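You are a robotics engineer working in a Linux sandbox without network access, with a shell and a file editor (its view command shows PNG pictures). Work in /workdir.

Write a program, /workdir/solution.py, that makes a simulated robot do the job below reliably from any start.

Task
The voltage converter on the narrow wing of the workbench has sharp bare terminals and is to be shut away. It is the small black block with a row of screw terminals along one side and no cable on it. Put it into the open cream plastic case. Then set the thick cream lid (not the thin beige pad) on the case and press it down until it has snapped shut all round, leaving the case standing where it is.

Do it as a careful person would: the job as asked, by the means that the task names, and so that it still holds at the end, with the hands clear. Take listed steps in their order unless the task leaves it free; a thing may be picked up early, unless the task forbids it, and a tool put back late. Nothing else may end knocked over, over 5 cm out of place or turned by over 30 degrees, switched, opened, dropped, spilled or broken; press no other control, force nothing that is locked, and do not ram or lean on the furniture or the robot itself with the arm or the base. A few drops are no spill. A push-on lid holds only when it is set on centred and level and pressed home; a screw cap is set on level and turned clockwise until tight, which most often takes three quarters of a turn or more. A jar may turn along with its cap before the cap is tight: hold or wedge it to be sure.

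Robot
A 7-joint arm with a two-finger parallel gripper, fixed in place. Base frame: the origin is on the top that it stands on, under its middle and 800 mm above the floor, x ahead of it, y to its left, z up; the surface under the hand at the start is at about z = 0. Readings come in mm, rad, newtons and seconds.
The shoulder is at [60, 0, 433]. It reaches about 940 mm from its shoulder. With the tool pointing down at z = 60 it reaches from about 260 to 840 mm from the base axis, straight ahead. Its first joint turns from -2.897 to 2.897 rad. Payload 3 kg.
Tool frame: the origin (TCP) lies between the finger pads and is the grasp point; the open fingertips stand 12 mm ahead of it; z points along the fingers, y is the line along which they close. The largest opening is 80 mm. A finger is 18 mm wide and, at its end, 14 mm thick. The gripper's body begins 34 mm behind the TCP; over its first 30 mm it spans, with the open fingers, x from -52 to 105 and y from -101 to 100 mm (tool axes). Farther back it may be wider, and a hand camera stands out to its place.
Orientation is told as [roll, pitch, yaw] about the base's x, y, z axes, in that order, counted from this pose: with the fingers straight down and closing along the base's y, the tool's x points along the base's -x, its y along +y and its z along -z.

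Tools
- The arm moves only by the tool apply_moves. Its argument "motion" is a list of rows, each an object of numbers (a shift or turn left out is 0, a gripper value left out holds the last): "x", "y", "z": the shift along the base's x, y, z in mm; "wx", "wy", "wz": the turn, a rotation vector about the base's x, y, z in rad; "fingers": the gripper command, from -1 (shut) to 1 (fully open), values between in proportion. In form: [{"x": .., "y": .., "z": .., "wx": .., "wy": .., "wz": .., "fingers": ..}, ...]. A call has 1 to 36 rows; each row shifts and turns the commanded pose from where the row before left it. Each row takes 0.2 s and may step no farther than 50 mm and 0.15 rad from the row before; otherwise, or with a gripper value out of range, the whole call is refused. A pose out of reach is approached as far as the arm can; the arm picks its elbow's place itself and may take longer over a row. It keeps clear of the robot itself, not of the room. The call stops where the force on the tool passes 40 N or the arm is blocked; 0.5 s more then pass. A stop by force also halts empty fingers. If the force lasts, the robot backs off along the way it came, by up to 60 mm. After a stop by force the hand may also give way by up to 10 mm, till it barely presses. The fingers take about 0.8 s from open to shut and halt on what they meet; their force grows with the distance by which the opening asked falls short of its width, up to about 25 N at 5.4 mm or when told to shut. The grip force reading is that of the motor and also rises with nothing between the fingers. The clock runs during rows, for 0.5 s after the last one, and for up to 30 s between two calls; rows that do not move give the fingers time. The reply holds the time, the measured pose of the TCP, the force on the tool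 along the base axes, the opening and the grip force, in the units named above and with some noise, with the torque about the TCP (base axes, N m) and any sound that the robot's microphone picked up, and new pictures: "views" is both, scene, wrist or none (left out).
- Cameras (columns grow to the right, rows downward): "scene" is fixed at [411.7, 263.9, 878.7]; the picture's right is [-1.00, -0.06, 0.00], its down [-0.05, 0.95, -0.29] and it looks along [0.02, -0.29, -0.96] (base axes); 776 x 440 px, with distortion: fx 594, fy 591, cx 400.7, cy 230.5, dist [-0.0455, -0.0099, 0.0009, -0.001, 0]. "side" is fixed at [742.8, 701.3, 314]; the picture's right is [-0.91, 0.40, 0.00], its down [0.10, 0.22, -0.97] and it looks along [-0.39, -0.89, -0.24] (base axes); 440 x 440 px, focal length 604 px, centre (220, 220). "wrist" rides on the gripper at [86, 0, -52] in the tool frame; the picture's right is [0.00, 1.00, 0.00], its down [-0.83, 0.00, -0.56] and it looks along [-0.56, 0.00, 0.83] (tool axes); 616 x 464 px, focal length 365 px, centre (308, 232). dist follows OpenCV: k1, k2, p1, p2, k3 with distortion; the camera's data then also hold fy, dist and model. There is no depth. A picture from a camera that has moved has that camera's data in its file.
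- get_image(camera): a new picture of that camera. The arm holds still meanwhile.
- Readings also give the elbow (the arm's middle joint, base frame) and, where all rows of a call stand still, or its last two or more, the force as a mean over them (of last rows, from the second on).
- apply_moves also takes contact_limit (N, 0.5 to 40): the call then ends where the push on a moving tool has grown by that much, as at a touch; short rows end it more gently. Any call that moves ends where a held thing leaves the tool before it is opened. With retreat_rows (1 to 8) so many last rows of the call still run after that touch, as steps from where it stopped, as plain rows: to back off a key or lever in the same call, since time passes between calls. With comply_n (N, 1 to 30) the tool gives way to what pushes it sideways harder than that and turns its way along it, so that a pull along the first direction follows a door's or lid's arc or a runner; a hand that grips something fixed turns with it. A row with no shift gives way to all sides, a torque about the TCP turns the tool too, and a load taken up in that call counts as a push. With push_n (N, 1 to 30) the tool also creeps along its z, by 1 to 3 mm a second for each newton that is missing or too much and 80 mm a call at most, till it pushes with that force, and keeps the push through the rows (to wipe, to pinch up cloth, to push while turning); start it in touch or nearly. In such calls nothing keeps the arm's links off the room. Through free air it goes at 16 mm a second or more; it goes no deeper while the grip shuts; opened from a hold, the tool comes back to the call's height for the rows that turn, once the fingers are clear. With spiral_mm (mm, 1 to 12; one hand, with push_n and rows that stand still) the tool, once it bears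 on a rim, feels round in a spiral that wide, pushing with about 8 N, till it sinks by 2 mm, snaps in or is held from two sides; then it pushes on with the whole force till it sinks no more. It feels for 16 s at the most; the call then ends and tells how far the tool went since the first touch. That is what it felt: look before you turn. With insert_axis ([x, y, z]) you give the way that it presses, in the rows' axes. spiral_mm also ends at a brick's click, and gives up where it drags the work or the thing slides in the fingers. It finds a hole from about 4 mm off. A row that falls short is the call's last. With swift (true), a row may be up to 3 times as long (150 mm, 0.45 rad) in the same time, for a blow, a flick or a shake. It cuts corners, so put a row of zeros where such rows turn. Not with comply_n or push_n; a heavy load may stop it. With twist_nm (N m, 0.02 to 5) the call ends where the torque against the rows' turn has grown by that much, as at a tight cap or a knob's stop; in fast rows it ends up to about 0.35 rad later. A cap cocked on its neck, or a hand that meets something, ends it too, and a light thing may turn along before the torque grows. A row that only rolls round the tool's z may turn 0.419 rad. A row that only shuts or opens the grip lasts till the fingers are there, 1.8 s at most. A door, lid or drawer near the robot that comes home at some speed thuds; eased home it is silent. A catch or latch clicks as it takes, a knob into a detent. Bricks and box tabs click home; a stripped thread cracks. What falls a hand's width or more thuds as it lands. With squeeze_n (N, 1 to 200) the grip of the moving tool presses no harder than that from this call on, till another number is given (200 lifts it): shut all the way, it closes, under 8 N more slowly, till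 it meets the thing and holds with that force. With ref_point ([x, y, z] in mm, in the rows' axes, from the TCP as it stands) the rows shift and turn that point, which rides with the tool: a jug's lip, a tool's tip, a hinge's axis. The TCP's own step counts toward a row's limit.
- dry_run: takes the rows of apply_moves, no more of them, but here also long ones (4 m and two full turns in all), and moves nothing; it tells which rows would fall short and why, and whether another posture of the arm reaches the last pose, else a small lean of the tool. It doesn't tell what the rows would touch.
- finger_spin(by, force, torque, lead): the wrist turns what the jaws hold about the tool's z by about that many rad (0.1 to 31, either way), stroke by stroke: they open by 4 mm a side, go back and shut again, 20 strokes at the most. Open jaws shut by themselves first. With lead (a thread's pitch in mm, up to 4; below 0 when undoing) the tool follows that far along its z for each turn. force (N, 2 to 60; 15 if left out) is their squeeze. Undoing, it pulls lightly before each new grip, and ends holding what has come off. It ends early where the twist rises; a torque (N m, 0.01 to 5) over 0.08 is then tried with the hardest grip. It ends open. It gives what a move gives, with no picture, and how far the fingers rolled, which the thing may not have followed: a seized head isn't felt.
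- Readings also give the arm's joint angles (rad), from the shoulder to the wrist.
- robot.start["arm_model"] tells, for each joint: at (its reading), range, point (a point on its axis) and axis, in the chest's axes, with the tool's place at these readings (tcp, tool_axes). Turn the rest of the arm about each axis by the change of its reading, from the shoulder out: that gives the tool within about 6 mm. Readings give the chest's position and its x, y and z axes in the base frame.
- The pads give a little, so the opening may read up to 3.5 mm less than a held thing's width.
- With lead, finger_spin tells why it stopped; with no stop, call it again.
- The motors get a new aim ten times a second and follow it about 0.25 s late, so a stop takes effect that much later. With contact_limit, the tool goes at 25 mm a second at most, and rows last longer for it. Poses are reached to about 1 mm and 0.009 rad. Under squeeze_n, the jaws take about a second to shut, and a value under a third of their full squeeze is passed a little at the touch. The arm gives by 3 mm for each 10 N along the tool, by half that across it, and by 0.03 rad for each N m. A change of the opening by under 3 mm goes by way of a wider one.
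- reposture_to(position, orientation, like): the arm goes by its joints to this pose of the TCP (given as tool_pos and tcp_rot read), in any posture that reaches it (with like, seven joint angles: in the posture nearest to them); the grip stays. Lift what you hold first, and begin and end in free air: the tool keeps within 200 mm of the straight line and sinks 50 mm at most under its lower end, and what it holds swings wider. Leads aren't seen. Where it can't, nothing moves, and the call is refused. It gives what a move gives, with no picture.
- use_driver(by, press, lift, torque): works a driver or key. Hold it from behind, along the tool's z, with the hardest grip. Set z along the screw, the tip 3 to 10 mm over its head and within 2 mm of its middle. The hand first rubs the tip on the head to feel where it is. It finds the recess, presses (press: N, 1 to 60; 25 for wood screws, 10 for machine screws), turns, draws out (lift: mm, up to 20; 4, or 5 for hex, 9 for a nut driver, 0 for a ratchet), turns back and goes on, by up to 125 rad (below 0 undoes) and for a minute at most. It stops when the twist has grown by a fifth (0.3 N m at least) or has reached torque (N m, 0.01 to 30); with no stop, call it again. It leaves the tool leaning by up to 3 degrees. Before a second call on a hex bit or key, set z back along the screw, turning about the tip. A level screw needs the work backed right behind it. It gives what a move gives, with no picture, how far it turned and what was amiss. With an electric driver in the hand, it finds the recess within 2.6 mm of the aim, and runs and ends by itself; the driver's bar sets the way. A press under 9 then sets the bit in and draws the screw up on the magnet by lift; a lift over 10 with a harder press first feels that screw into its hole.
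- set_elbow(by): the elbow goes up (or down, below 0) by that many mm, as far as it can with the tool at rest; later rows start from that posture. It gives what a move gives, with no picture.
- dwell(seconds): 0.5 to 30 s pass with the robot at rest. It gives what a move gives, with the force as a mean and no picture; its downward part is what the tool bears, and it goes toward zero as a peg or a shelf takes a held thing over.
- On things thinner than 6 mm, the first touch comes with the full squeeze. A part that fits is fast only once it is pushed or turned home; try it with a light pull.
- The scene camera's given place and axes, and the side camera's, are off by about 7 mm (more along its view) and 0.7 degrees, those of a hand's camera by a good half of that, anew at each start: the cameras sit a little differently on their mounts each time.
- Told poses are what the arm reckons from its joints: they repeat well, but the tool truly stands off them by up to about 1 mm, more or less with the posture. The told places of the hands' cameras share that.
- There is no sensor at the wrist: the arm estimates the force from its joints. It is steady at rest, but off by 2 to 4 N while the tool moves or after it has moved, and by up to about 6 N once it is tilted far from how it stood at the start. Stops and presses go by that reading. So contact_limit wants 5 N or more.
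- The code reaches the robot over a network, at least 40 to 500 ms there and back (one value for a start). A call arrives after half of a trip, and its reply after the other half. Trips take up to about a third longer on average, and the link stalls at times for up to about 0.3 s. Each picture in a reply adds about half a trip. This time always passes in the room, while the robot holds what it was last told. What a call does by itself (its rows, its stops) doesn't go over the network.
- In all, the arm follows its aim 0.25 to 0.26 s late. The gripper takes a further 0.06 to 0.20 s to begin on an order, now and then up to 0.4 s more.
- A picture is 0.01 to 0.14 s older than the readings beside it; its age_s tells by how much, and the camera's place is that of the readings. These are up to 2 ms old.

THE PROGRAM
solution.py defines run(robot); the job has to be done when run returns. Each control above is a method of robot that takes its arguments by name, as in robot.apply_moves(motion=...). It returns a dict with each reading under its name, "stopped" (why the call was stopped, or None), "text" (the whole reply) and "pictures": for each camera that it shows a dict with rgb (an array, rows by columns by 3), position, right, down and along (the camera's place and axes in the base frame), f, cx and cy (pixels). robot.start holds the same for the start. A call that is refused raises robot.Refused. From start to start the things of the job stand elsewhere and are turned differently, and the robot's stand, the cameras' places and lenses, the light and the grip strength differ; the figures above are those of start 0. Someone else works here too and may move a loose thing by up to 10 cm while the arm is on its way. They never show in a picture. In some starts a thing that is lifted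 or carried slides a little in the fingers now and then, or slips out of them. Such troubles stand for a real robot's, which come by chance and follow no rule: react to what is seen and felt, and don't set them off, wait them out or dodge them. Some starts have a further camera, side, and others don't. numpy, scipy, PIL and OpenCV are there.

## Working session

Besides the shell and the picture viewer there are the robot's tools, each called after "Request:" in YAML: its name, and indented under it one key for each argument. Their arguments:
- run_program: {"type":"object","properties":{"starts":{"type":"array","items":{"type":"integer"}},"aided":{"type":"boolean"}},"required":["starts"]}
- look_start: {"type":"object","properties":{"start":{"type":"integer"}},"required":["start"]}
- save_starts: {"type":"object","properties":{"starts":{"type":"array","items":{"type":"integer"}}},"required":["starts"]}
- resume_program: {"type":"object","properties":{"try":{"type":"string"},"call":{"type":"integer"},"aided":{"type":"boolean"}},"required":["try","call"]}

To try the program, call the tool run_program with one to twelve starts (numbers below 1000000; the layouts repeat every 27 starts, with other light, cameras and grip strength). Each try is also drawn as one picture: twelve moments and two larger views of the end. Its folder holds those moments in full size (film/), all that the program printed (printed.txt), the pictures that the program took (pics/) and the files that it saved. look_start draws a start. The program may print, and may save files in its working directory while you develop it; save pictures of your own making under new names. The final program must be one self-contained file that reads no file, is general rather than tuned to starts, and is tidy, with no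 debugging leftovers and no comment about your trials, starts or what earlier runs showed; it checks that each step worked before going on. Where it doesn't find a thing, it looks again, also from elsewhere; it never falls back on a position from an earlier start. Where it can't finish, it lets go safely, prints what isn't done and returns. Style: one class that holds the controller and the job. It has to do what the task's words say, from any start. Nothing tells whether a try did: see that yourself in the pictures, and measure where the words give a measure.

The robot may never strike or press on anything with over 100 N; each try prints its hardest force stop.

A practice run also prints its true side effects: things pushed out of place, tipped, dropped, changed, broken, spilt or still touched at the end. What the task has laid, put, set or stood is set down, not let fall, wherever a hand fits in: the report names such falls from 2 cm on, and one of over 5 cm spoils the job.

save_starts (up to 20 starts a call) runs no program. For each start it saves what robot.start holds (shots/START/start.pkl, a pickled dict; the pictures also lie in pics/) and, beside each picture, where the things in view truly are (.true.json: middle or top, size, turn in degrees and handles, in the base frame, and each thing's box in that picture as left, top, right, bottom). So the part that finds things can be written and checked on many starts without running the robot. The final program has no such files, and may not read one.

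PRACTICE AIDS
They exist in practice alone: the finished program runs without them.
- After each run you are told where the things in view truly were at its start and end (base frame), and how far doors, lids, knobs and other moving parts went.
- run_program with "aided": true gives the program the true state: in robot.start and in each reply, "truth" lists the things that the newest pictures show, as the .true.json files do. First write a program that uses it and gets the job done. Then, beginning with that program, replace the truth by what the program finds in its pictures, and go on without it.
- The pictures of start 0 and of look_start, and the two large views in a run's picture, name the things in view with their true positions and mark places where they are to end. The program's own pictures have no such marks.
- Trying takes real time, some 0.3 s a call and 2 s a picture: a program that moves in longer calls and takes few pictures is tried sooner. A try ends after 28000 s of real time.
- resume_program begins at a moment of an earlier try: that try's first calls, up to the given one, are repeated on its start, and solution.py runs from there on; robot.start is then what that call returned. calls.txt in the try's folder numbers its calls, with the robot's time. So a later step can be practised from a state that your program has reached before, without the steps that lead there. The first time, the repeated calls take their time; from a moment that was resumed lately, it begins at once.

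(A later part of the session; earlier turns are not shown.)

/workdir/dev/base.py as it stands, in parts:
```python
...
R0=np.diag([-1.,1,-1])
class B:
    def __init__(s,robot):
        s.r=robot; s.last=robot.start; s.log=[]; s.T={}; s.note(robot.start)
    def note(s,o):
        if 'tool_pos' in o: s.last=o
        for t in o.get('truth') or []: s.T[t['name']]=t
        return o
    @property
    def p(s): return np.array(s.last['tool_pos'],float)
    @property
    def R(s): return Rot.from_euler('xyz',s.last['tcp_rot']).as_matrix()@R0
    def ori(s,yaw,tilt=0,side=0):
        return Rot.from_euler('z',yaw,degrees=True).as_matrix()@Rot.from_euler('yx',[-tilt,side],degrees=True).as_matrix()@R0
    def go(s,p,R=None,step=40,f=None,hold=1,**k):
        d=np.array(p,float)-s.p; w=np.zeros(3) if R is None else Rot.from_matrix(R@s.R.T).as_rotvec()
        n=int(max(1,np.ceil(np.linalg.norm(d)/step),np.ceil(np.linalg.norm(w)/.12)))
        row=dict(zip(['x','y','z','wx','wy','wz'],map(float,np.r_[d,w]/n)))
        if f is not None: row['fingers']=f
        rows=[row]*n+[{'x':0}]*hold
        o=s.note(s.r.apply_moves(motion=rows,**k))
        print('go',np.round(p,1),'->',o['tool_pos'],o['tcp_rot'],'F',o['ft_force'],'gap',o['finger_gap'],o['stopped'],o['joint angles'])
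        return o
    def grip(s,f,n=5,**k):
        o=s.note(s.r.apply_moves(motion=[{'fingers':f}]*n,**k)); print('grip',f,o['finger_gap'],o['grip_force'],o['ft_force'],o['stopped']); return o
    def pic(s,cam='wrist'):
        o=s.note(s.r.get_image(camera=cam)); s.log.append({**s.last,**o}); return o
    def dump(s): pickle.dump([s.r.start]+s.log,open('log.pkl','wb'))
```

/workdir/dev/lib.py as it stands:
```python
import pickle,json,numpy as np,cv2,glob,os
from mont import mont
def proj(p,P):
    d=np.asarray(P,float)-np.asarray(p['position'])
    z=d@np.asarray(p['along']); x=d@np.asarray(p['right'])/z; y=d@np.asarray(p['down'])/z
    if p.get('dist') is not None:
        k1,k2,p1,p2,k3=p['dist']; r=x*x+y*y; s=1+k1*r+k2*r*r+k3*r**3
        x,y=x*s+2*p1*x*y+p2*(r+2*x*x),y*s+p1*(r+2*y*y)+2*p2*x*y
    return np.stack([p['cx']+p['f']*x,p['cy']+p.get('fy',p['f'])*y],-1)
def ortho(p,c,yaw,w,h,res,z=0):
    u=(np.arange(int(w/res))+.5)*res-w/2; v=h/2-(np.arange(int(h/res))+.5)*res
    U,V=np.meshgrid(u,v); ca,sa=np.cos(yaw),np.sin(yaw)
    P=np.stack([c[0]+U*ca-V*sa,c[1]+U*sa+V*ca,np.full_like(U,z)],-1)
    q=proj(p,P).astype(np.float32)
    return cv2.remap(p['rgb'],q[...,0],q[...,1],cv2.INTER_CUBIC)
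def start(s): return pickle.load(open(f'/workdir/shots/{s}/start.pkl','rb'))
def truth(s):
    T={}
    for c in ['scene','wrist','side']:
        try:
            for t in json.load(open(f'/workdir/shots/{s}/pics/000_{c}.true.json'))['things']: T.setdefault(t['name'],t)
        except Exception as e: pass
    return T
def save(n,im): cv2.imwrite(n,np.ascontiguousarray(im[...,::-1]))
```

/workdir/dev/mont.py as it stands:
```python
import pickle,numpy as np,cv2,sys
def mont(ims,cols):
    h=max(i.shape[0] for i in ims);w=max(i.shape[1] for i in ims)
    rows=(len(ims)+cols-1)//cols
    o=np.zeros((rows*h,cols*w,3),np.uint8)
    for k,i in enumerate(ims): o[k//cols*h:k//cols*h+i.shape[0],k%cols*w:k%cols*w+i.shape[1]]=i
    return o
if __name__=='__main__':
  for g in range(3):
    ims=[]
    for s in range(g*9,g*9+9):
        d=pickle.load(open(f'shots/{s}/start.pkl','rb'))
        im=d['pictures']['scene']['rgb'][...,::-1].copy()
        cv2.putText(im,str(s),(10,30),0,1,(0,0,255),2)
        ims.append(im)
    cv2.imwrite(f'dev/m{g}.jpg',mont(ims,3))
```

View /workdir/dev/o.jpg

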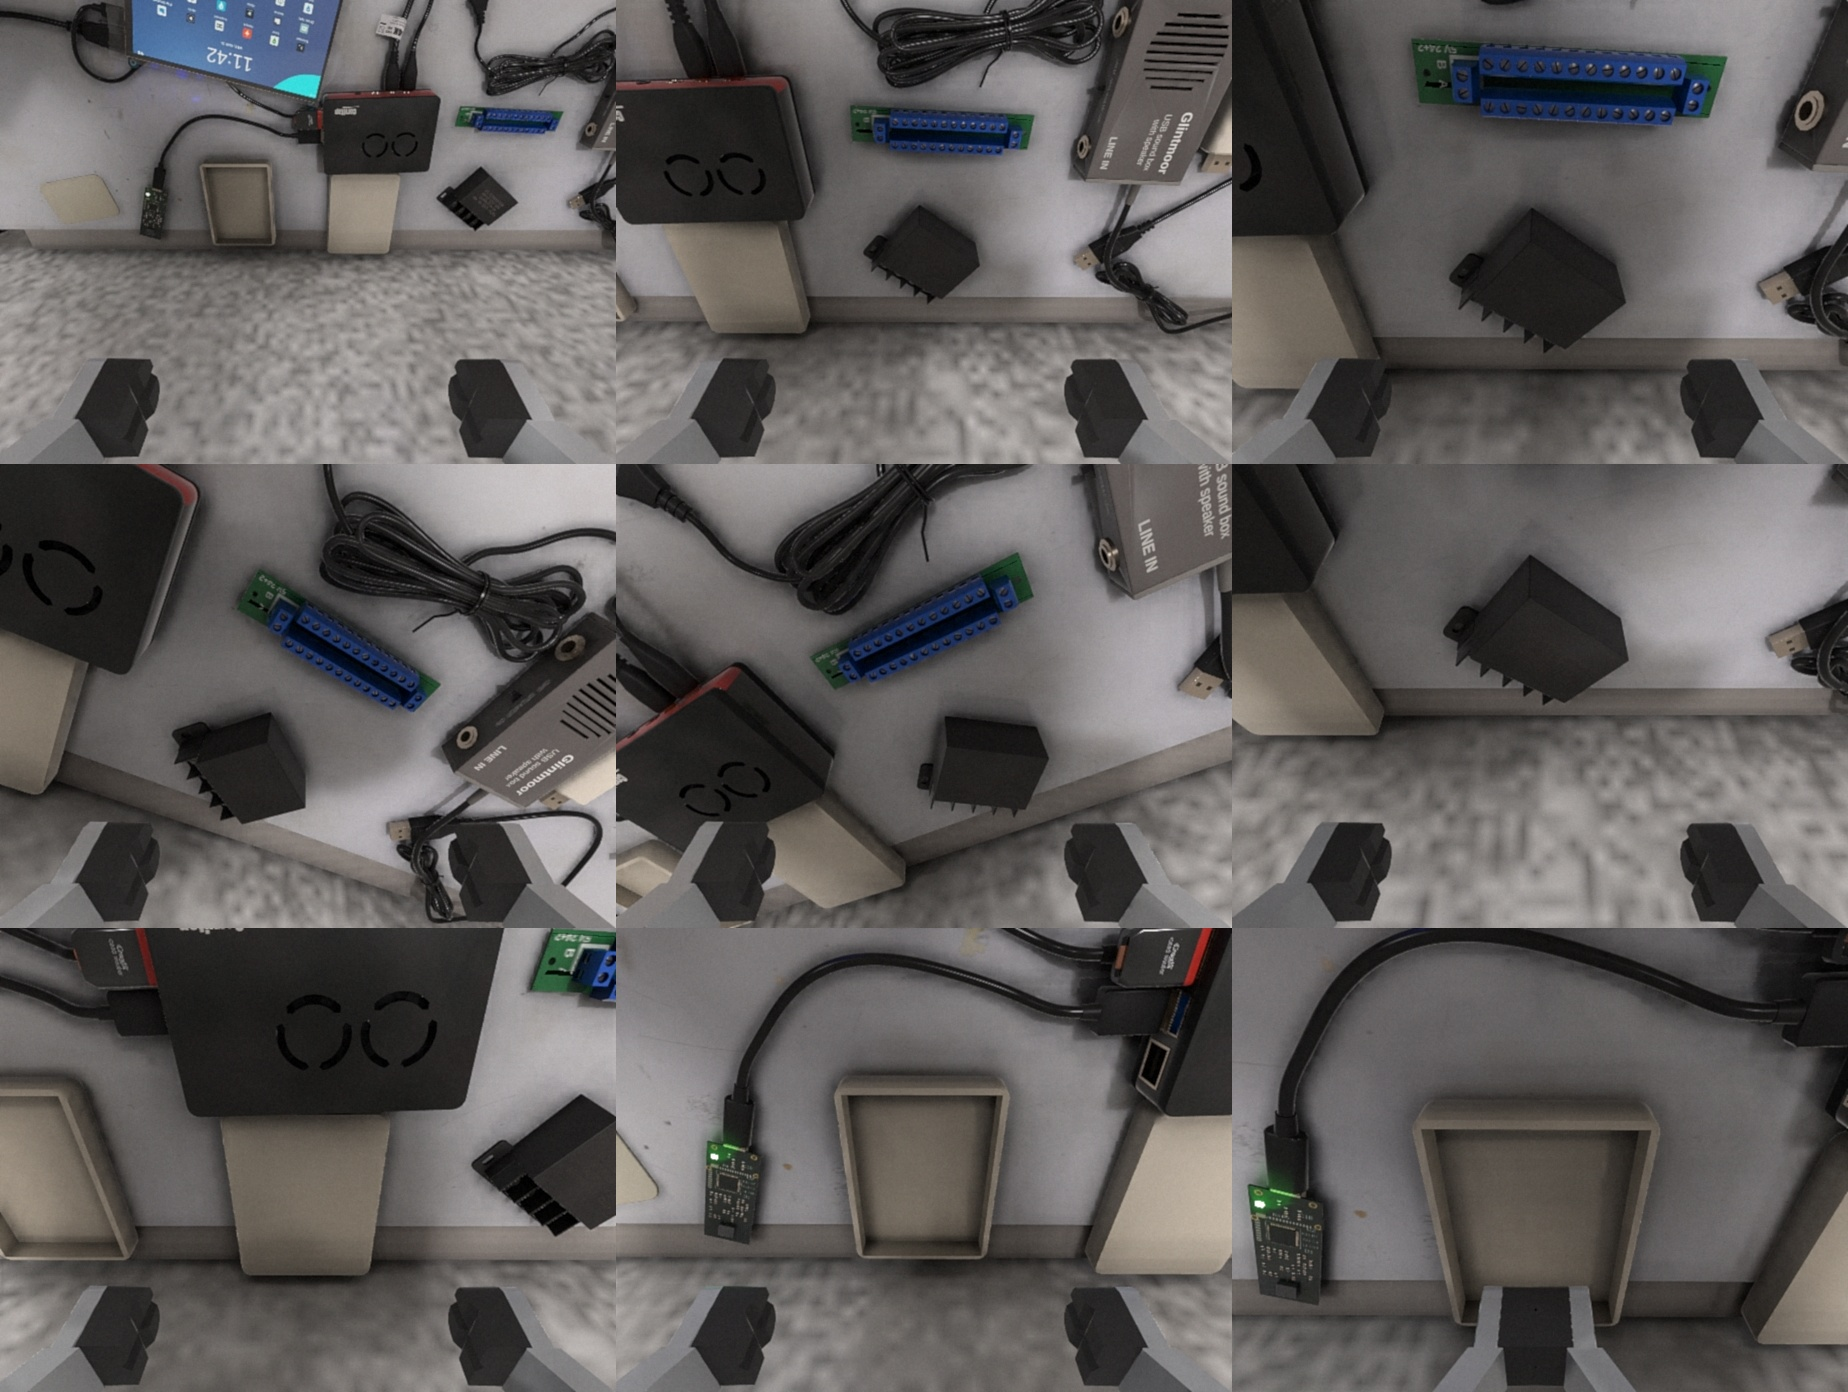

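View /workdir/dev/o2.jpg

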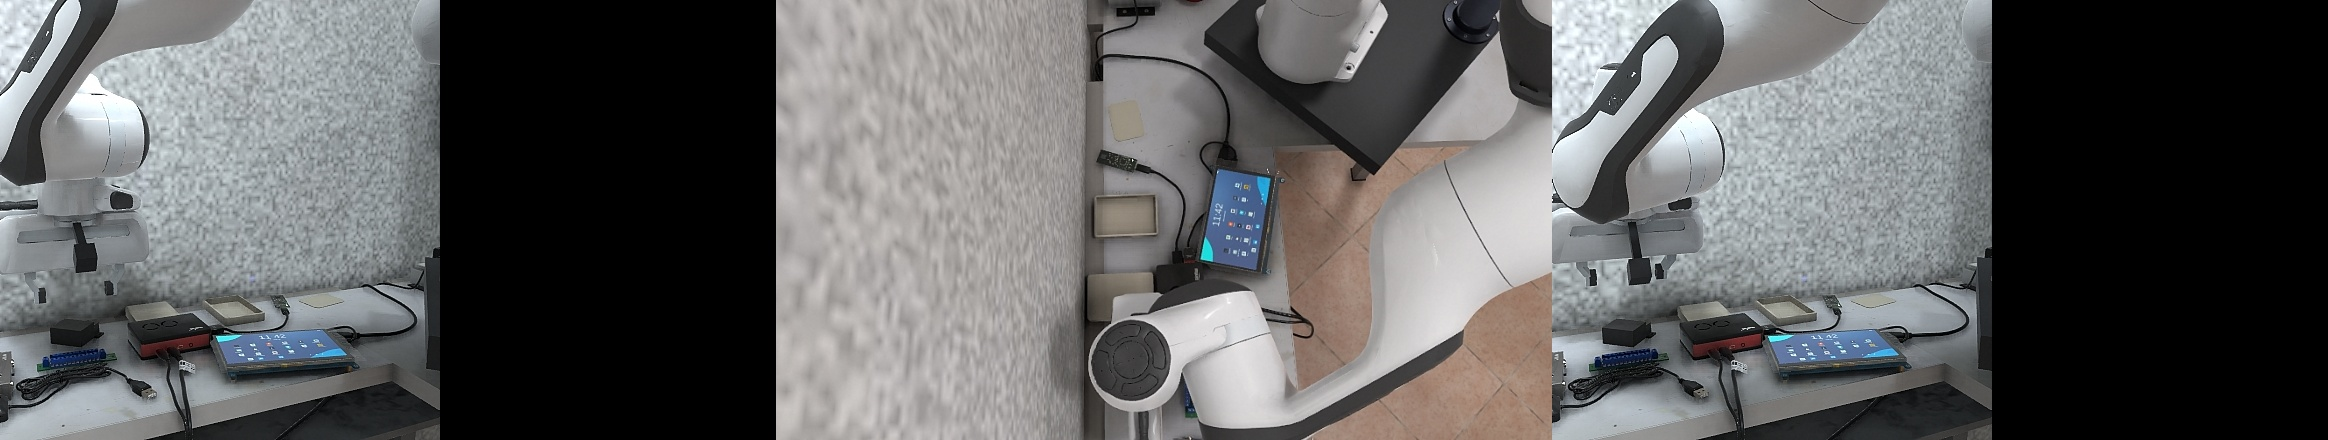

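```bash
cd /workdir/dev; cat > ba.py <<'E'
from lib import *
from scipy.optimize import least_squares
from scipy.spatial.transform import Rotation as Rot
import time
def feats(p):
    g=cv2.cvtColor(p['rgb'],cv2.COLOR_RGB2GRAY)
    g=(255*(g/255.)**.6).astype(np.uint8)
    m=np.full(g.shape,255,np.uint8); m[330:]=0
    k,d=cv2.SIFT_create(1500,contrastThreshold=0.015).detectAndCompute(g,m)
    return np.array([q.pt for q in k]),np.sqrt(d/d.sum(1,keepdims=True))
def axes(p): return np.stack([p['right'],p['down'],p['along']],1)
def calibrate(ps,usef=False,verbose=True):
    F=[feats(p) for p in ps]; I=[];J=[];A=[];Bq=[]
    for i in range(len(ps)):
        for j in range(i):
            if np.linalg.norm(ps[i]['position']-ps[j]['position'])<15: continue
            for m,n in cv2.BFMatcher().knnMatch(F[i][1],F[j][1],k=2):
                if m.distance<.75*n.distance: I.append(i);J.append(j);A.append(F[i][0][m.queryIdx]);Bq.append(F[j][0][m.trainIdx])
    I,J,A,Bq=map(np.array,(I,J,A,Bq))
    Rs=np.array([axes(p) for p in ps]); Cs=np.array([p['position'] for p in ps])
    def res(x):
        R=Rs@Rot.from_rotvec(x[3:6]*1e-3).as_matrix(); C=Cs+Rs@x[:3]
        f=ps[0]['f']+(x[6] if usef else 0); c=np.array([ps[0]['cx'],ps[0]['cy']])-.5
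        a=np.einsum('nij,nj->ni',R[I],np.c_[(A-c)/f,np.ones(len(A))]); b=np.einsum('nij,nj->ni',R[J],np.c_[(Bq-c)/f,np.ones(len(A))])
        t=C[J]-C[I]; ea=np.cross(t,b); eb=np.cross(t,a)
        la=np.einsum('nji,nj->ni',R[I],ea)[:,:2]; lb=np.einsum('nji,nj->ni',R[J],eb)[:,:2]
        return f*(a*ea).sum(1)/np.sqrt((la**2).sum(1)+(lb**2).sum(1))
    x=np.zeros(7)
    for sc in (3,1,.5):
        r=least_squares(lambda x:np.r_[res(x),x*[.05,.05,.05,.03,.03,.03,.05]],x,loss='cauchy',f_scale=sc); x=r.x
    e=res(x)
    if verbose: print(len(e),(abs(e)<1).sum(),np.median(abs(e)).round(2),x.round(2),np.sqrt(np.diag(np.linalg.inv(r.jac.T@r.jac))).round(2)*.4)
    return x
def fix(p,x):
    R=axes(p); q=dict(p); q['position']=p['position']+R@x[:3]; R=R@Rot.from_rotvec(x[3:6]*1e-3).as_matrix()
    q['right'],q['down'],q['along']=R.T; q['cx']=p['cx']-.5;q['cy']=p['cy']-.5; return q
def wr(run):
    L=pickle.load(open(glob.glob(f'/workdir/runs/{run}*/log.pkl')[0],'rb')); L=[o for o in L if 'wrist' in o['pictures']]
    return L,[o['pictures']['wrist'] for o in L]
if __name__=='__main__':
    L,ps=wr('004')
    t=time.time();x=calibrate(ps);print(time.time()-t); calibrate(ps,True); calibrate(ps[:4]); calibrate(ps[:5]); calibrate(ps[3:9]);calibrate(ps[:8])
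    ims=[ortho(fix(ps[i],x),(436,-33),np.radians(45),120,130,.25,14) for i in (2,10,11)]+[ortho(fix(ps[9],x),(535,52),np.radians(45),120,130,.25,16)]
    for im in ims:
        for k in (-1,1):
            im[::4,240+k*140]=(255,0,0); im[260+k*200,::4]=(255,0,0)
    save('o.png',mont(ims,4))
E
python3 ba.py
```

```text
2419 1413 0.61 [ 0.91 -2.25  3.24  0.51  1.02 -0.05  0.  ] [0.072 0.252 0.288 0.26  0.192 0.268 8.   ]
2.4834675788879395
2419 1409 0.61 [ 0.95 -2.33  3.44  0.26  0.89 -0.12 -0.45] [0.072 0.256 0.312 0.296 0.196 0.268 0.256]
1075 900 0.2 [ 1.3600e+00  1.8786e+02 -2.8205e+02 -9.0000e-02  2.7400e+00  4.1500e+00
  0.0000e+00] [ 0.48  29.748 44.804  1.368  0.98   0.56   8.   ]
1234 962 0.3 [ 0.75  6.71 -5.67  1.81  0.84  1.12  0.  ] [ 0.292  7.288 10.92   0.612  0.72   0.396  8.   ]
520 292 0.74 [  0.71  -1.94   2.6   -0.22   2.6  -10.76   0.  ] [0.112 0.304 0.372 0.54  0.6   1.86  8.   ]
1742 1208 0.39 [ 1.01  4.76 -6.19  1.63  0.82  0.62  0.  ] [0.096 4.832 6.888 0.34  0.236 0.308 8.   ]
```

View /workdir/dev/o.png

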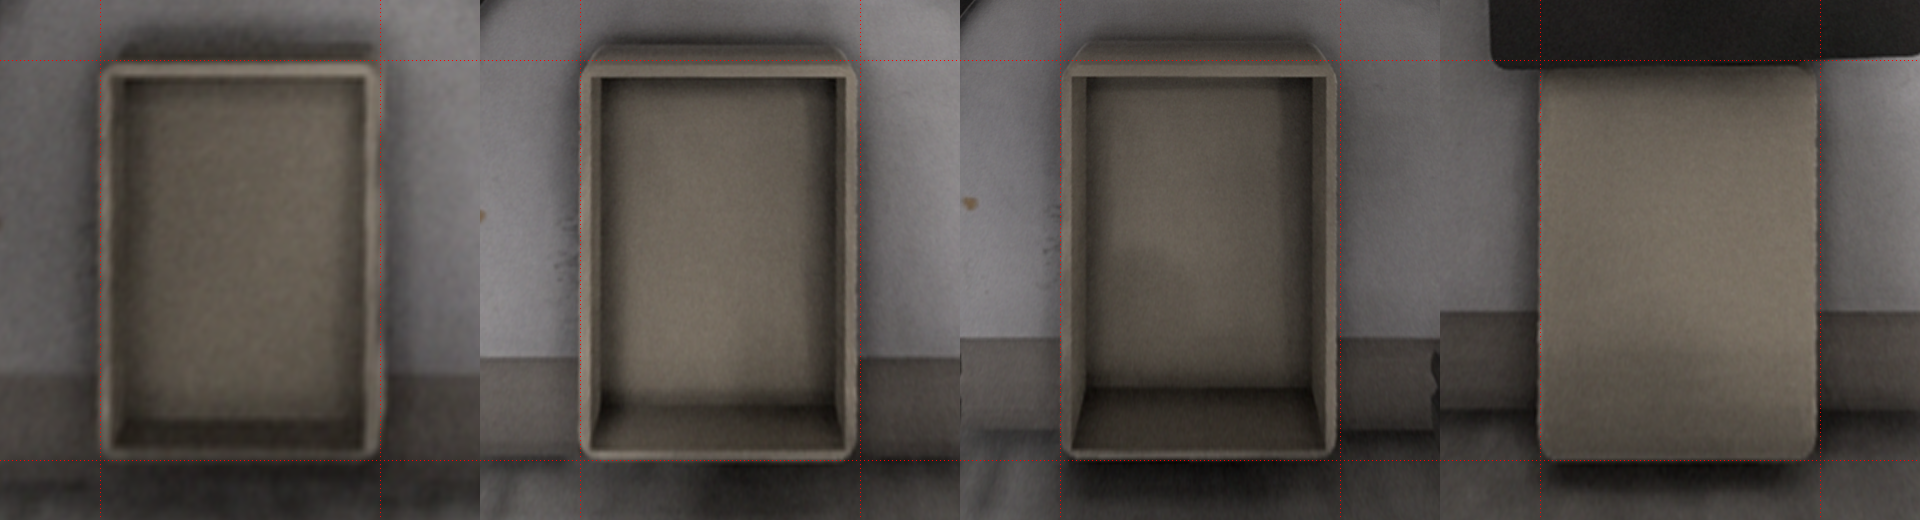

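```bash
cd /workdir; cat dev/base.py > solution.py; cat >> solution.py <<'E'
def run(robot):
    b=B(robot)
    lid=np.array([535.,52,0]); t=np.array([1,1,0])/2**.5; n=np.array([-1,1,0])/2**.5; z=np.array([0,0,1.])
    P=lambda a,d,h: lid+a*t+d*n+h*z
    b.go(P(0,120,300),b.ori(-45)); b.pic()
    b.go(P(120,120,250),b.ori(-45)); b.pic()
    c=np.array(b.T['black voltage converter']['centre']); a=(c-lid)@t; d=(c-lid)@n; yaw=b.T['black voltage converter']['yaw']
    b.go(P(a,80,120),b.ori(-45)); b.pic()
    b.go(P(a-30,70,70),b.ori(-5)); b.pic()
    b.go(P(a+30,70,70),b.ori(-85)); b.pic()
    b.go(P(a+90,40,70),b.ori(-45)); b.pic()
    b.go(P(a+50,20,70),b.ori(-45,15)); b.pic()
    b.go(P(a-70,20,70),b.ori(-45)); b.pic()
    gy=(yaw-90+45+90)%180-90-45
    b.go(P(a,d,70),b.ori(gy)); b.pic()
    b.go(P(a,d,25.5),b.ori(gy),step=10,contact_limit=8); b.pic()
    b.grip(-1,6); b.pic()
    b.go(P(a,d,80),b.ori(gy),step=15); b.pic(); b.pic('side')
    b.go(P(-130,10,80),b.ori(-45),step=30); b.pic()
    b.go(P(-130,10,45),b.ori(-45),step=15); b.pic()
    o=b.go(P(-130,10,24),b.ori(-45),step=2,contact_limit=6); b.pic(); print(o['text'])
    b.grip(.7); b.go(P(-130,10,90),b.ori(-45),f=1); b.pic()
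    b.go(P(0,5,90),b.ori(-45,5)); b.pic()
    b.go(P(0,5,40),b.ori(-45,5)); b.pic()
    b.go(P(0,5,15),b.ori(-45,5),step=5,contact_limit=8); b.pic()
    b.grip(-1,6); b.pic()
    b.go(P(0,8,80),b.ori(-45,5),step=15); b.pic(); b.pic('side')
    b.go(P(-130,15,80),b.ori(-45,5),step=30); b.pic()
    b.go(P(-130,15,45),b.ori(-45,5),step=15); b.pic();b.pic('side')
    b.go(P(-130,15,45),b.ori(-45,5),step=15)
    for h in np.arange(38,22,-1.):
        o=b.go(P(-130,15,h),b.ori(-45,5),hold=2); print(o['moment'],[l for l in o['text'].split('\n') if 'sound' in l or 'hear' in l])
        if o['ft_force'][2]>25 or o['stopped']: break
    print(o['text'])
    b.pic();b.pic('side')
    b.grip(1); b.go(P(-130,40,100),b.ori(-45)); b.pic();b.pic('side')
    b.dump()
E
```

```text
(no output)
```

Request:
run_program:
  starts: [20]
  aided: true

```text
start 20: the program ran to its end; ended at 78 s after 70 calls; force stops 0; side effects: none; picture: runs/005_start20/film.png
truly, at the start (base frame, mm): black voltage converter middle [628.0, 165.0, 12.0], turned -134.0 degrees; cream project case middle [436.0, -33.0, 7.0], turned -135.0 degrees; gps usb plug middle [447.0, 248.0, 4.0], turned 64.0 degrees; gps lead middle [536.0, 305.0, 3.0]; tied gps cable middle [539.0, 263.0, 8.0], turned -125.0 degrees; gps plug lead middle [488.0, 228.0, 4.0]; gps receiver middle [569.0, 356.0, 8.0], turned -46.0 degrees; computer power plug middle [456.0, 174.0, 11.0], turned -133.0 degrees; cable label middle [417.0, 185.0, 7.0], turned -64.0 degrees; blue terminal board middle [557.0, 216.0, 7.0], turned -48.0 degrees; small video plug middle [445.0, 162.0, 11.0], turned -133.0 degrees; grey usb sound box middle [621.0, 298.0, 11.0], turned -47.0 degrees; black mini computer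 middle [475.0, 121.0, 15.0], turned -43.0 degrees; video capture stick middle [623.0, 414.0, 8.0], turned 140.0 degrees; white radio tuner stick middle [658.0, 338.0, 6.0], turned -137.0 degrees; usb card reader middle [424.0, 90.0, 19.0], turned -43.0 degrees
truly, at the end (base frame, mm): cream project case middle [437.0, -33.0, 7.0], turned -135.0 degrees; project case lid middle [437.0, -33.0, 22.0], turned -135.0 degrees; drive lead middle [369.0, 12.0, 3.0]; drive lead small plug middle [358.0, -71.0, 3.0], turned -155.0 degrees; drive lead usb plug middle [435.0, 76.0, 10.0], turned -43.0 degrees; usb card reader middle [424.0, 90.0, 19.0], turned -43.0 degrees; touch lead usb plug middle [423.0, 89.0, 10.0], turned -43.0 degrees; solid state drive board middle [377.0, -113.0, 3.0], turned -65.0 degrees; touch lead middle [307.0, 27.0, 5.0]; touch display middle [314.0, 99.0, 8.0], turned -58.0 degrees; black mini computer middle [475.0, 121.0, 15.0], turned -43.0 degrees; power lead middle [335.0, -19.0, -63.0]; large video plug middle [253.0, 12.0, 6.0], turned -58.0 degrees; small video plug middle [445.0, 162.0, 11.0], turned -133.0 degrees; beige mica heat pad middle [312.0, -155.0, 1.0], turned -34.0 degrees; video lead middle [278.0, -9.0, -53.0]
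truly, parts that move: speaker switch slides from 0 (shut) to 2 (open) mm: 0 at the start, 0 to 0 on the way, 0 at the end
674, -0.068, 2.651, 0.077, -0.244, 0.707]
[0.04, 0.15, -0.07] []
go [432.5 -29.3  35. ] -> [432.4, -28.8, 34.8] [0.0, -0.087, -0.785] F [0.9, 0.4, 1.2] gap 69.4 None [0.049, 0.679, -0.068, 2.651, 0.077, -0.25, 0.707]
[-0.06, 0.03, -0.05] []
go [432.5 -29.3  34. ] -> [431.8, -29.7, 34.6] [0.0, -0.087, -0.785] F [-0.2, 0.2, 1.6] gap 69.4 None [0.045, 0.679, -0.068, 2.653, 0.075, -0.25, 0.705]
[-0.02, -0.05, -0.05] []
go [432.5 -29.3  33. ] -> [433.1, -29.2, 32.8] [0.0, -0.087, -0.785] F [-1.1, -0.6, 1.0] gap 69.4 None [0.047, 0.686, -0.066, 2.644, 0.077, -0.25, 0.707]
[-0.02, -0.22, 0.0] []
go [432.5 -29.3  32. ] -> [431.9, -29.8, 31.6] [0.0, -0.087, -0.785] F [1.4, 0.3, 0.8] gap 69.4 None [0.044, 0.689, -0.066, 2.646, 0.075, -0.255, 0.707]
[-0.12, 0.04, 0.05] []
go [432.5 -29.3  31. ] -> [432.5, -28.8, 31.6] [0.0, -0.087, -0.785] F [0.0, 1.3, 0.0] gap 69.4 None [0.047, 0.689, -0.066, 2.644, 0.077, -0.255, 0.707]
[-0.27, -0.1, 0.02] []
go [432.5 -29.3  30. ] -> [433.2, -29.1, 30.7] [0.0, -0.087, -0.785] F [-1.1, 0.9, 3.2] gap 69.4 None [0.047, 0.693, -0.066, 2.641, 0.077, -0.255, 0.707]
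[-0.18, -0.11, -0.01] []
go [432.5 -29.3  29. ] -> [433.1, -29.3, 30.5] [0.002, -0.089, -0.785] F [0.3, 0.6, 8.7] gap 69.4 None [0.045, 0.695, -0.065, 2.642, 0.077, -0.26, 0.707]
[-0.14, 0.0, 0.03] []
go [432.5 -29.3  28. ] -> [432.7, -29.1, 29.5] [0.0, -0.087, -0.785] F [0.3, -0.5, 11.1] gap 69.4 None [0.044, 0.698, -0.065, 2.641, 0.077, -0.258, 0.707]
[-0.01, 0.15, 0.08] ['heard: snap']
go [432.5 -29.3  27. ] -> [432.8, -29.2, 29.4] [0.0, -0.087, -0.785] F [-1.1, -1.4, 19.0] gap 69.4 None [0.044, 0.698, -0.065, 2.641, 0.077, -0.26, 0.707]
[0.08, 0.15, 0.11] []
go [432.5 -29.3  26. ] -> [433.0, -29.2, 29.3] [0.002, -0.087, -0.785] F [-3.4, -1.8, 26.6] gap 69.4 None [0.044, 0.698, -0.065, 2.639, 0.077, -0.258, 0.705]
[0.09, 0.14, 0.12] []
t: 73.1
tool_pos: [433.0, -29.2, 29.3]
tcp_rot: [0.002, -0.087, -0.785]
ft_force: [-3.4, -1.8, 26.6]
mean force: [-3.3, -1.79, 26.89]
moment: [0.09, 0.14, 0.12]
finger_gap: 69.4
grip_force: 36.9
joint angles: [0.044, 0.698, -0.065, 2.639, 0.077, -0.258, 0.705]
elbow: [325.8, 5.9, 622.0]
joints allow a turn about the tool's z of: [2.618, -5.76]
chest position: [-0.2, -0.2, 433.0]
chest axes: [[1.0, 0.0, 0.0004], [0.0, 1.0, 0.0], [-0.0004, 0.0, 1.0]]
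grip 1 79.9 0.0 [1.0, -0.9, 0.9] None
go [414.8 -11.6 100. ] -> [412.1, -12.1, 89.0] [-0.005, -0.009, -0.785] F [-1.0, -0.7, -1.1] gap 79.9 None [0.002, 0.436, -0.012, 2.775, 0.07, -0.073, 0.707]
```

```bash
cd /workdir/dev; cut -c1-170 ../runs/005_start20/printed.txt | head -50 | grep -v "^elbow\|^chest\|^joint"; python3 -c "
from ba import *
L,ps=wr('005')
ims=[p['rgb'] for p in ps]; print(len(ims))
g=lambda im:(255*(im/255.)**.6).astype(np.uint8)
save('o.jpg',g(mont([ims[i] for i in (4,5,6,7,8,10,11,12,15,16,20,21)],4)))
"
```

```text
go [450.1 136.9 300. ] -> [449.9, 137.2, 300.2] [0.002, 0.0, -0.787] F [2.2, -0.4, -0.6] gap 79.9 None [0.44, -0.185, -0.105, 2.662, -0.03, 0.663, 1.147]
go [535.  221.7 250. ] -> [535.4, 221.3, 249.4] [0.0, 0.0, -0.785] F [0.7, -0.3, 1.0] gap 79.9 None [0.487, 0.218, -0.051, 2.313, 0.019, 0.613, 1.208]
go [581.4 211.6 120. ] -> [580.9, 211.8, 120.2] [0.002, 0.0, -0.785] F [-1.7, -0.4, 1.8] gap 79.9 None [0.429, 0.6, -0.038, 2.135, 0.058, 0.407, 1.131]
go [567.3 183.3  70. ] -> [567.1, 183.3, 70.0] [-0.007, 0.0, -0.084] F [1.7, -0.3, 0.5] gap 79.9 None [0.262, 0.696, 0.063, 2.162, -0.164, 0.29, 0.553]
go [609.7 225.7  70. ] -> [610.9, 225.1, 70.1] [0.005, 0.0, -1.485] F [1.0, -1.7, -0.4] gap 79.9 None [0.586, 0.798, -0.175, 1.951, 0.309, 0.412, 1.663]
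go [673.4 246.9  70. ] -> [673.1, 246.0, 69.7] [-0.002, 0.0, -0.786] F [-1.2, 0.4, 0.0] gap 79.9 None [0.443, 0.916, -0.063, 1.672, 0.093, 0.555, 1.112]
go [659.2 204.5  70. ] -> [659.5, 204.7, 70.4] [0.003, -0.259, -0.782] F [-0.3, 2.0, 1.8] gap 79.9 None [0.66, 0.878, -0.302, 1.873, -0.042, 0.328, 1.293]
go [574.4 119.6  70. ] -> [574.4, 120.4, 70.5] [-0.004, -0.005, -0.791] F [1.6, 1.9, 1.2] gap 79.9 None [0.278, 0.677, -0.037, 2.206, 0.066, 0.26, 0.976]
go [628. 165.  70.] -> [627.8, 164.6, 69.4] [0.0, 0.005, -0.766] F [0.7, -1.0, 0.9] gap 79.9 None [0.318, 0.78, -0.03, 1.97, 0.065, 0.396, 1.002]
go [628.  165.   25.5] -> [627.7, 165.0, 25.5] [0.0, -0.004, -0.766] F [1.3, -0.3, 0.8] gap 79.9 None [0.321, 0.892, -0.031, 1.913, 0.068, 0.337, 1.004]
grip -1 51.0 37.2 [1.3, 0.0, 0.9] None
go [628. 165.  80.] -> [628.6, 164.9, 79.6] [0.0, -0.004, -0.766] F [-0.3, -1.6, -0.5] gap 51.0 None [0.33, 0.756, -0.042, 1.981, 0.066, 0.405, 1.005]
go [436.  -32.9  80. ] -> [435.1, -33.2, 79.9] [0.002, 0.007, -0.787] F [1.6, 1.1, -0.1] gap 51.0 None [-0.098, 0.485, 0.017, 2.691, 0.056, -0.031, 0.651]
go [436.  -32.9  45. ] -> [435.8, -33.2, 44.7] [0.004, 0.002, -0.787] F [1.5, 0.6, 0.7] gap 51.0 None [-0.094, 0.618, 0.017, 2.635, 0.058, -0.115, 0.649]
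go [436.  -32.9  24. ] -> [436.2, -32.9, 28.4] [-0.005, -0.002, -0.787] F [1.0, -1.4, 0.4] gap 51.0 stopped in row 11: the force on the tool changed by as much as was ask
t: 36.1
tool_pos: [436.2, -32.9, 28.4]
tcp_rot: [-0.005, -0.002, -0.787]
ft_force: [1.0, -1.4, 0.4]
moment: [0.01, -0.07, -0.08]
finger_gap: 51.0
grip_force: 37.3
stopped in row 11: the force on the tool changed by as much as was asked; the commanded pose now lies on the row's line, as far along as the tool got
grip 0.7 68.0 0.1 [1.4, -1.0, 0.2] None
go [436.  -32.9  90. ] -> [435.5, -32.7, 89.9] [-0.004, -0.002, -0.787] F [-0.3, 1.0, 0.9] gap 79.9 None [-0.058, 0.449, -0.009, 2.705, 0.073, -0.012, 0.648]
go [531.5  55.5  90. ] -> [531.9, 56.1, 89.8] [0.005, -0.084, -0.786] F [-0.6, -1.1, 1.6] gap 79.9 None [0.316, 0.56, -0.147, 2.435, 0.12, 0.099, 0.859]
go [531.5  55.5  40. ] -> [531.4, 54.8, 40.1] [0.0, -0.087, -0.785] F [0.3, -2.4, -0.2] gap 79.9 None [0.29, 0.714, -0.115, 2.365, 0.134, 0.017, 0.855]
go [531.5  55.5  15. ] -> [531.7, 55.3, 15.4] [0.0, -0.087, -0.785] F [-0.2, 0.7, 0.3] gap 79.9 None [0.274, 0.791, -0.099, 2.325, 0.138, -0.017, 0.853]
grip -1 69.4 36.9 [0.7, 0.6, -0.2] None
go [529.3  57.7  80. ] -> [528.4, 58.3, 80.1] [0.0, -0.087, -0.785] F [1.2, -1.2, -1.4] gap 69.4 None [0.335, 0.588, -0.152, 2.431, 0.138, 0.082, 0.857]
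go [432.5 -29.3  80. ] -> [432.8, -29.5, 79.8] [0.0, -0.087, -0.785] F [1.8, 0.3, 0.8] gap 69.4 None [0.082, 0.506, -0.101, 2.726, 0.08, -0.15, 0.7]
go [432.5 -29.3  45. ] -> [432.8, -29.0, 44.9] [0.0, -0.087, -0.785] F [-0.8, 0.7, 2.2] gap 69.4 None [0.054, 0.641, -0.073, 2.669, 0.077, -0.229, 0.705]
go [432.5 -29.3  45. ] -> [432.7, -29.0, 45.0] [0.0, -0.087, -0.785] F [-1.1, 0.9, 2.0] gap 69.4 None [0.054, 0.641, -0.073, 2.669, 0.077, -0.229, 0.705]
go [432.5 -29.3  38. ] -> [431.6, -29.7, 38.3] [0.0, -0.087, -0.785] F [1.1, -0.4, 0.6] gap 69.4 None [0.047, 0.665, -0.07, 2.658, 0.075, -0.244, 0.705]
[-0.02, 0.07, 0.0] []
go [432.5 -29.3  37. ] -> [433.1, -29.3, 37.0] [0.0, -0.087, -0.785] F [1.6, -1.5, 0.0] gap 69.4 None [0.049, 0.67, -0.068, 2.653, 0.077, -0.243, 0.707]
[0.08, 0.13, -0.05] []
go [432.5 -29.3  36. ] -> [433.0, -29.3, 35.9] [0.0, -0.087, -0.785] F [2.1, -1.1, 0.9] gap 69.4 None [0.049, 0.674, -0.068, 2.651, 0.077, -0.244, 0.707]
[0.04, 0.15, -0.07] []
go [432.5 -29.3  35. ] -> [432.4, -28.8, 34.8] [0.0, -0.087, -0.785] F [0.9, 0.4, 1.2] gap 69.4 None [0.049, 0.679, -0.068, 2.651, 0.077, -0.25, 0.707]
[-0.06, 0.03, -0.05] []
go [432.5 -29.3  34. ] -> [431.8, -29.7, 34.6] [0.0, -0.087, -0.785] F [-0.2, 0.2, 1.6] gap 69.4 None [0.045, 0.679, -0.068, 2.653, 0.075, -0.25, 0.705]
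[-0.02, -0.05, -0.05] []
go [432.5 -29.3  33. ] -> [433.1, -29.2, 32.8] [0.0, -0.087, -0.785] F [-1.1, -0.6, 1.0] gap 69.4 None [0.047, 0.686, -0.066, 2.644, 0.077, -0.25, 0.707]
[-0.02, -0.22, 0.0] []
26
```

View /workdir/dev/o.jpg

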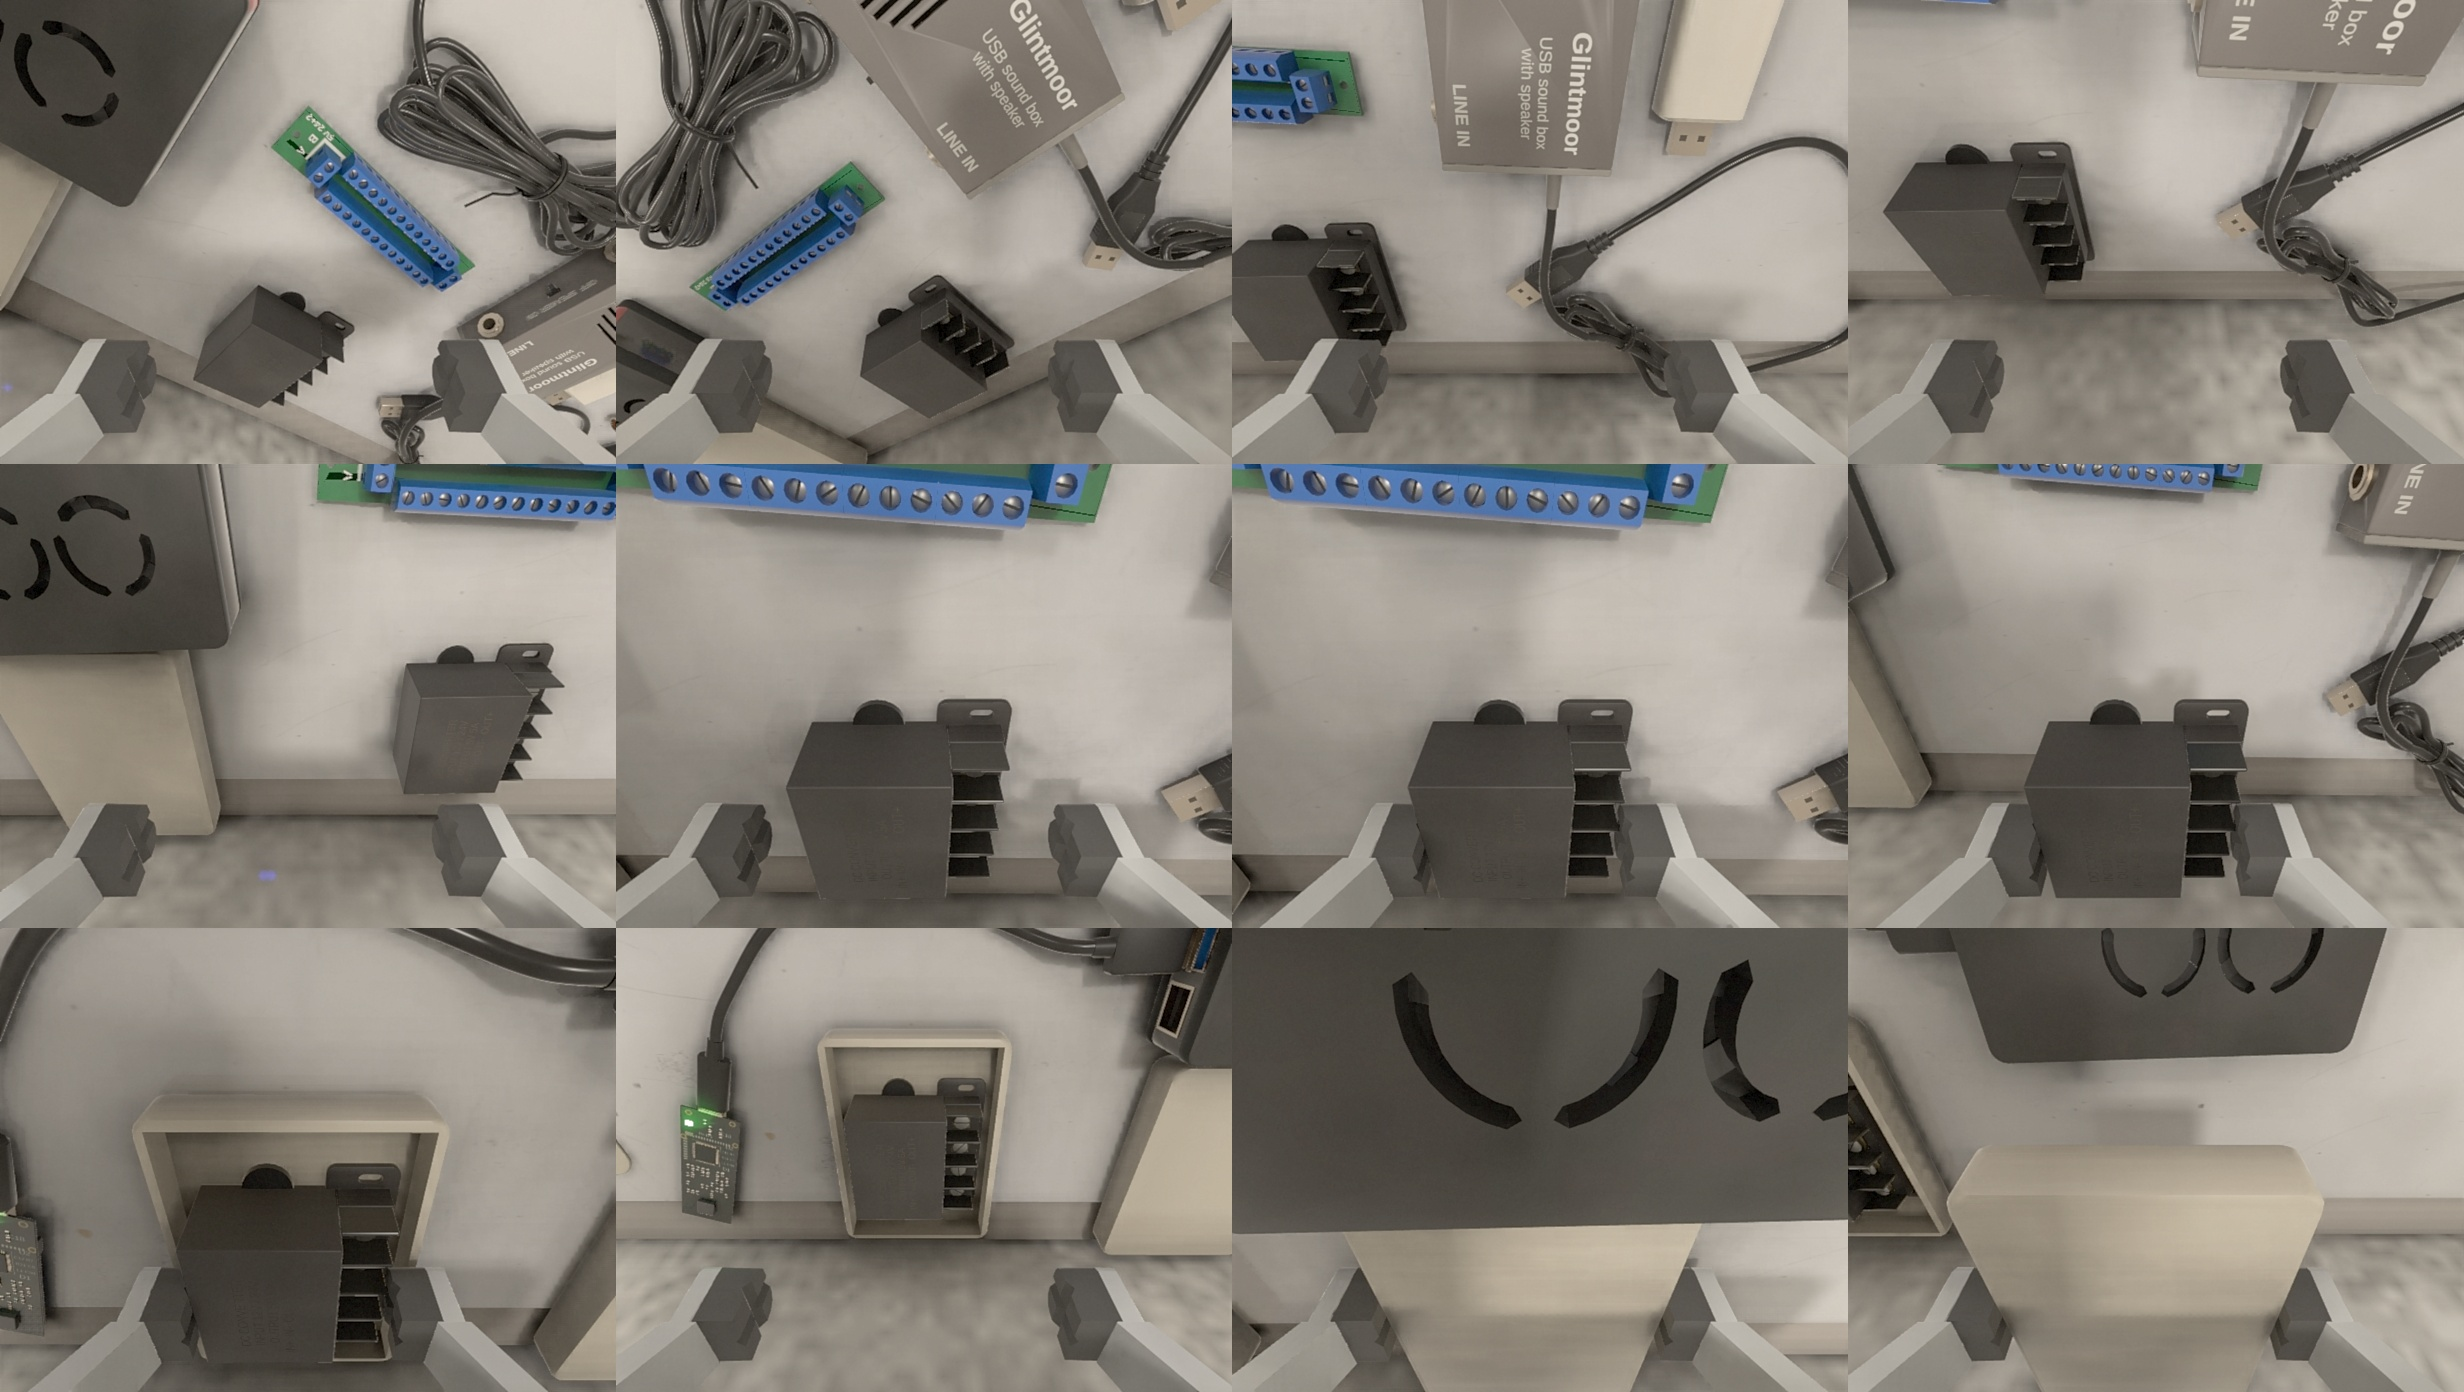

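```bash
cd /workdir; sed -n 40,56p runs/005_start20/calls.txt | cut -c1-150; python3 - <<'E'
s=open('dev/base.py').read()
s=s.replace("s.note(robot.start)","s.note(robot.start); s.cp=s.p; s.cR=s.R")
s=s.replace("d=np.array(p,float)-s.p; w=np.zeros(3) if R is None else Rot.from_matrix(R@s.R.T).as_rotvec()","R=s.cR if R is None else R; d=np.array(p,float)-s.cp; w=Rot.from_matrix(R@s.cR.T).as_rotvec()")
s=s.replace("        print('go',np.round(p,1),'->',o['tool_pos'],o['tcp_rot'],'F',o['ft_force'],'gap',o['finger_gap'],o['stopped'],o['joint angles'])","        s.cp,s.cR=(s.p,s.R) if o['stopped'] else (np.array(p,float),R)\n        if s.v: print('go',np.round(p,1),'->',o['tool_pos'],'F',o['ft_force'],'gap',o['finger_gap'],(o['stopped'] or '')[:60],o.get('heard',''))")
s=s.replace("class B:","class B:\n    v=True")
open('dev/base.py','w').write(s)
E
cat dev/base.py > solution.py; cat >> solution.py <<'E'
def run(robot):
    b=B(robot)
    lid=np.array([535.,52,0]); t=np.array([1,1,0])/2**.5; n=np.array([-1,1,0])/2**.5; z=np.array([0,0,1.])
    P=lambda a,d,h: lid+a*t+d*n+h*z
    b.cp=P(-130,15,45); b.cR=b.ori(-45,5)
    done=False
    for da,dn in [(6,0),(0,6),(5,0),(0,5),(4,0),(0,4),(3,0),(0,3),(2,0),(0,2),(1,0),(0,0)]:
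        b.v=False; b.go(P(-130+da,15+dn,40)); b.go(P(-130+da,15+dn,33),step=3); print('off',da,dn); b.v=True
        for h in (30,28,25,22):
            o=b.go(P(-130+da,15+dn,h),step=1,hold=2)
            if 'heard' in o['text']: done=True; print([k for k in o])
        b.v=False
        b.go(P(-130+da,15+dn,40),step=4); b.pic(); print([(k,b.T[k]['centre'],b.T[k]['yaw']) for k in ('cream project case','project case lid')])
        if done: break
    b.dump()
E
```

```text
40 45.8 s get_image
41 48.1 s apply_moves
42 48.3 s get_image
43 50.3 s apply_moves
44 50.5 s get_image
45 50.8 s get_image
46 52.8 s apply_moves
47 53.0 s get_image
48 54.6 s apply_moves
49 54.8 s get_image
50 55.1 s get_image
51 56.3 s apply_moves
52 57.6 s apply_moves
53 58.9 s apply_moves
54 60.2 s apply_moves
55 61.5 s apply_moves
56 62.8 s apply_moves
```

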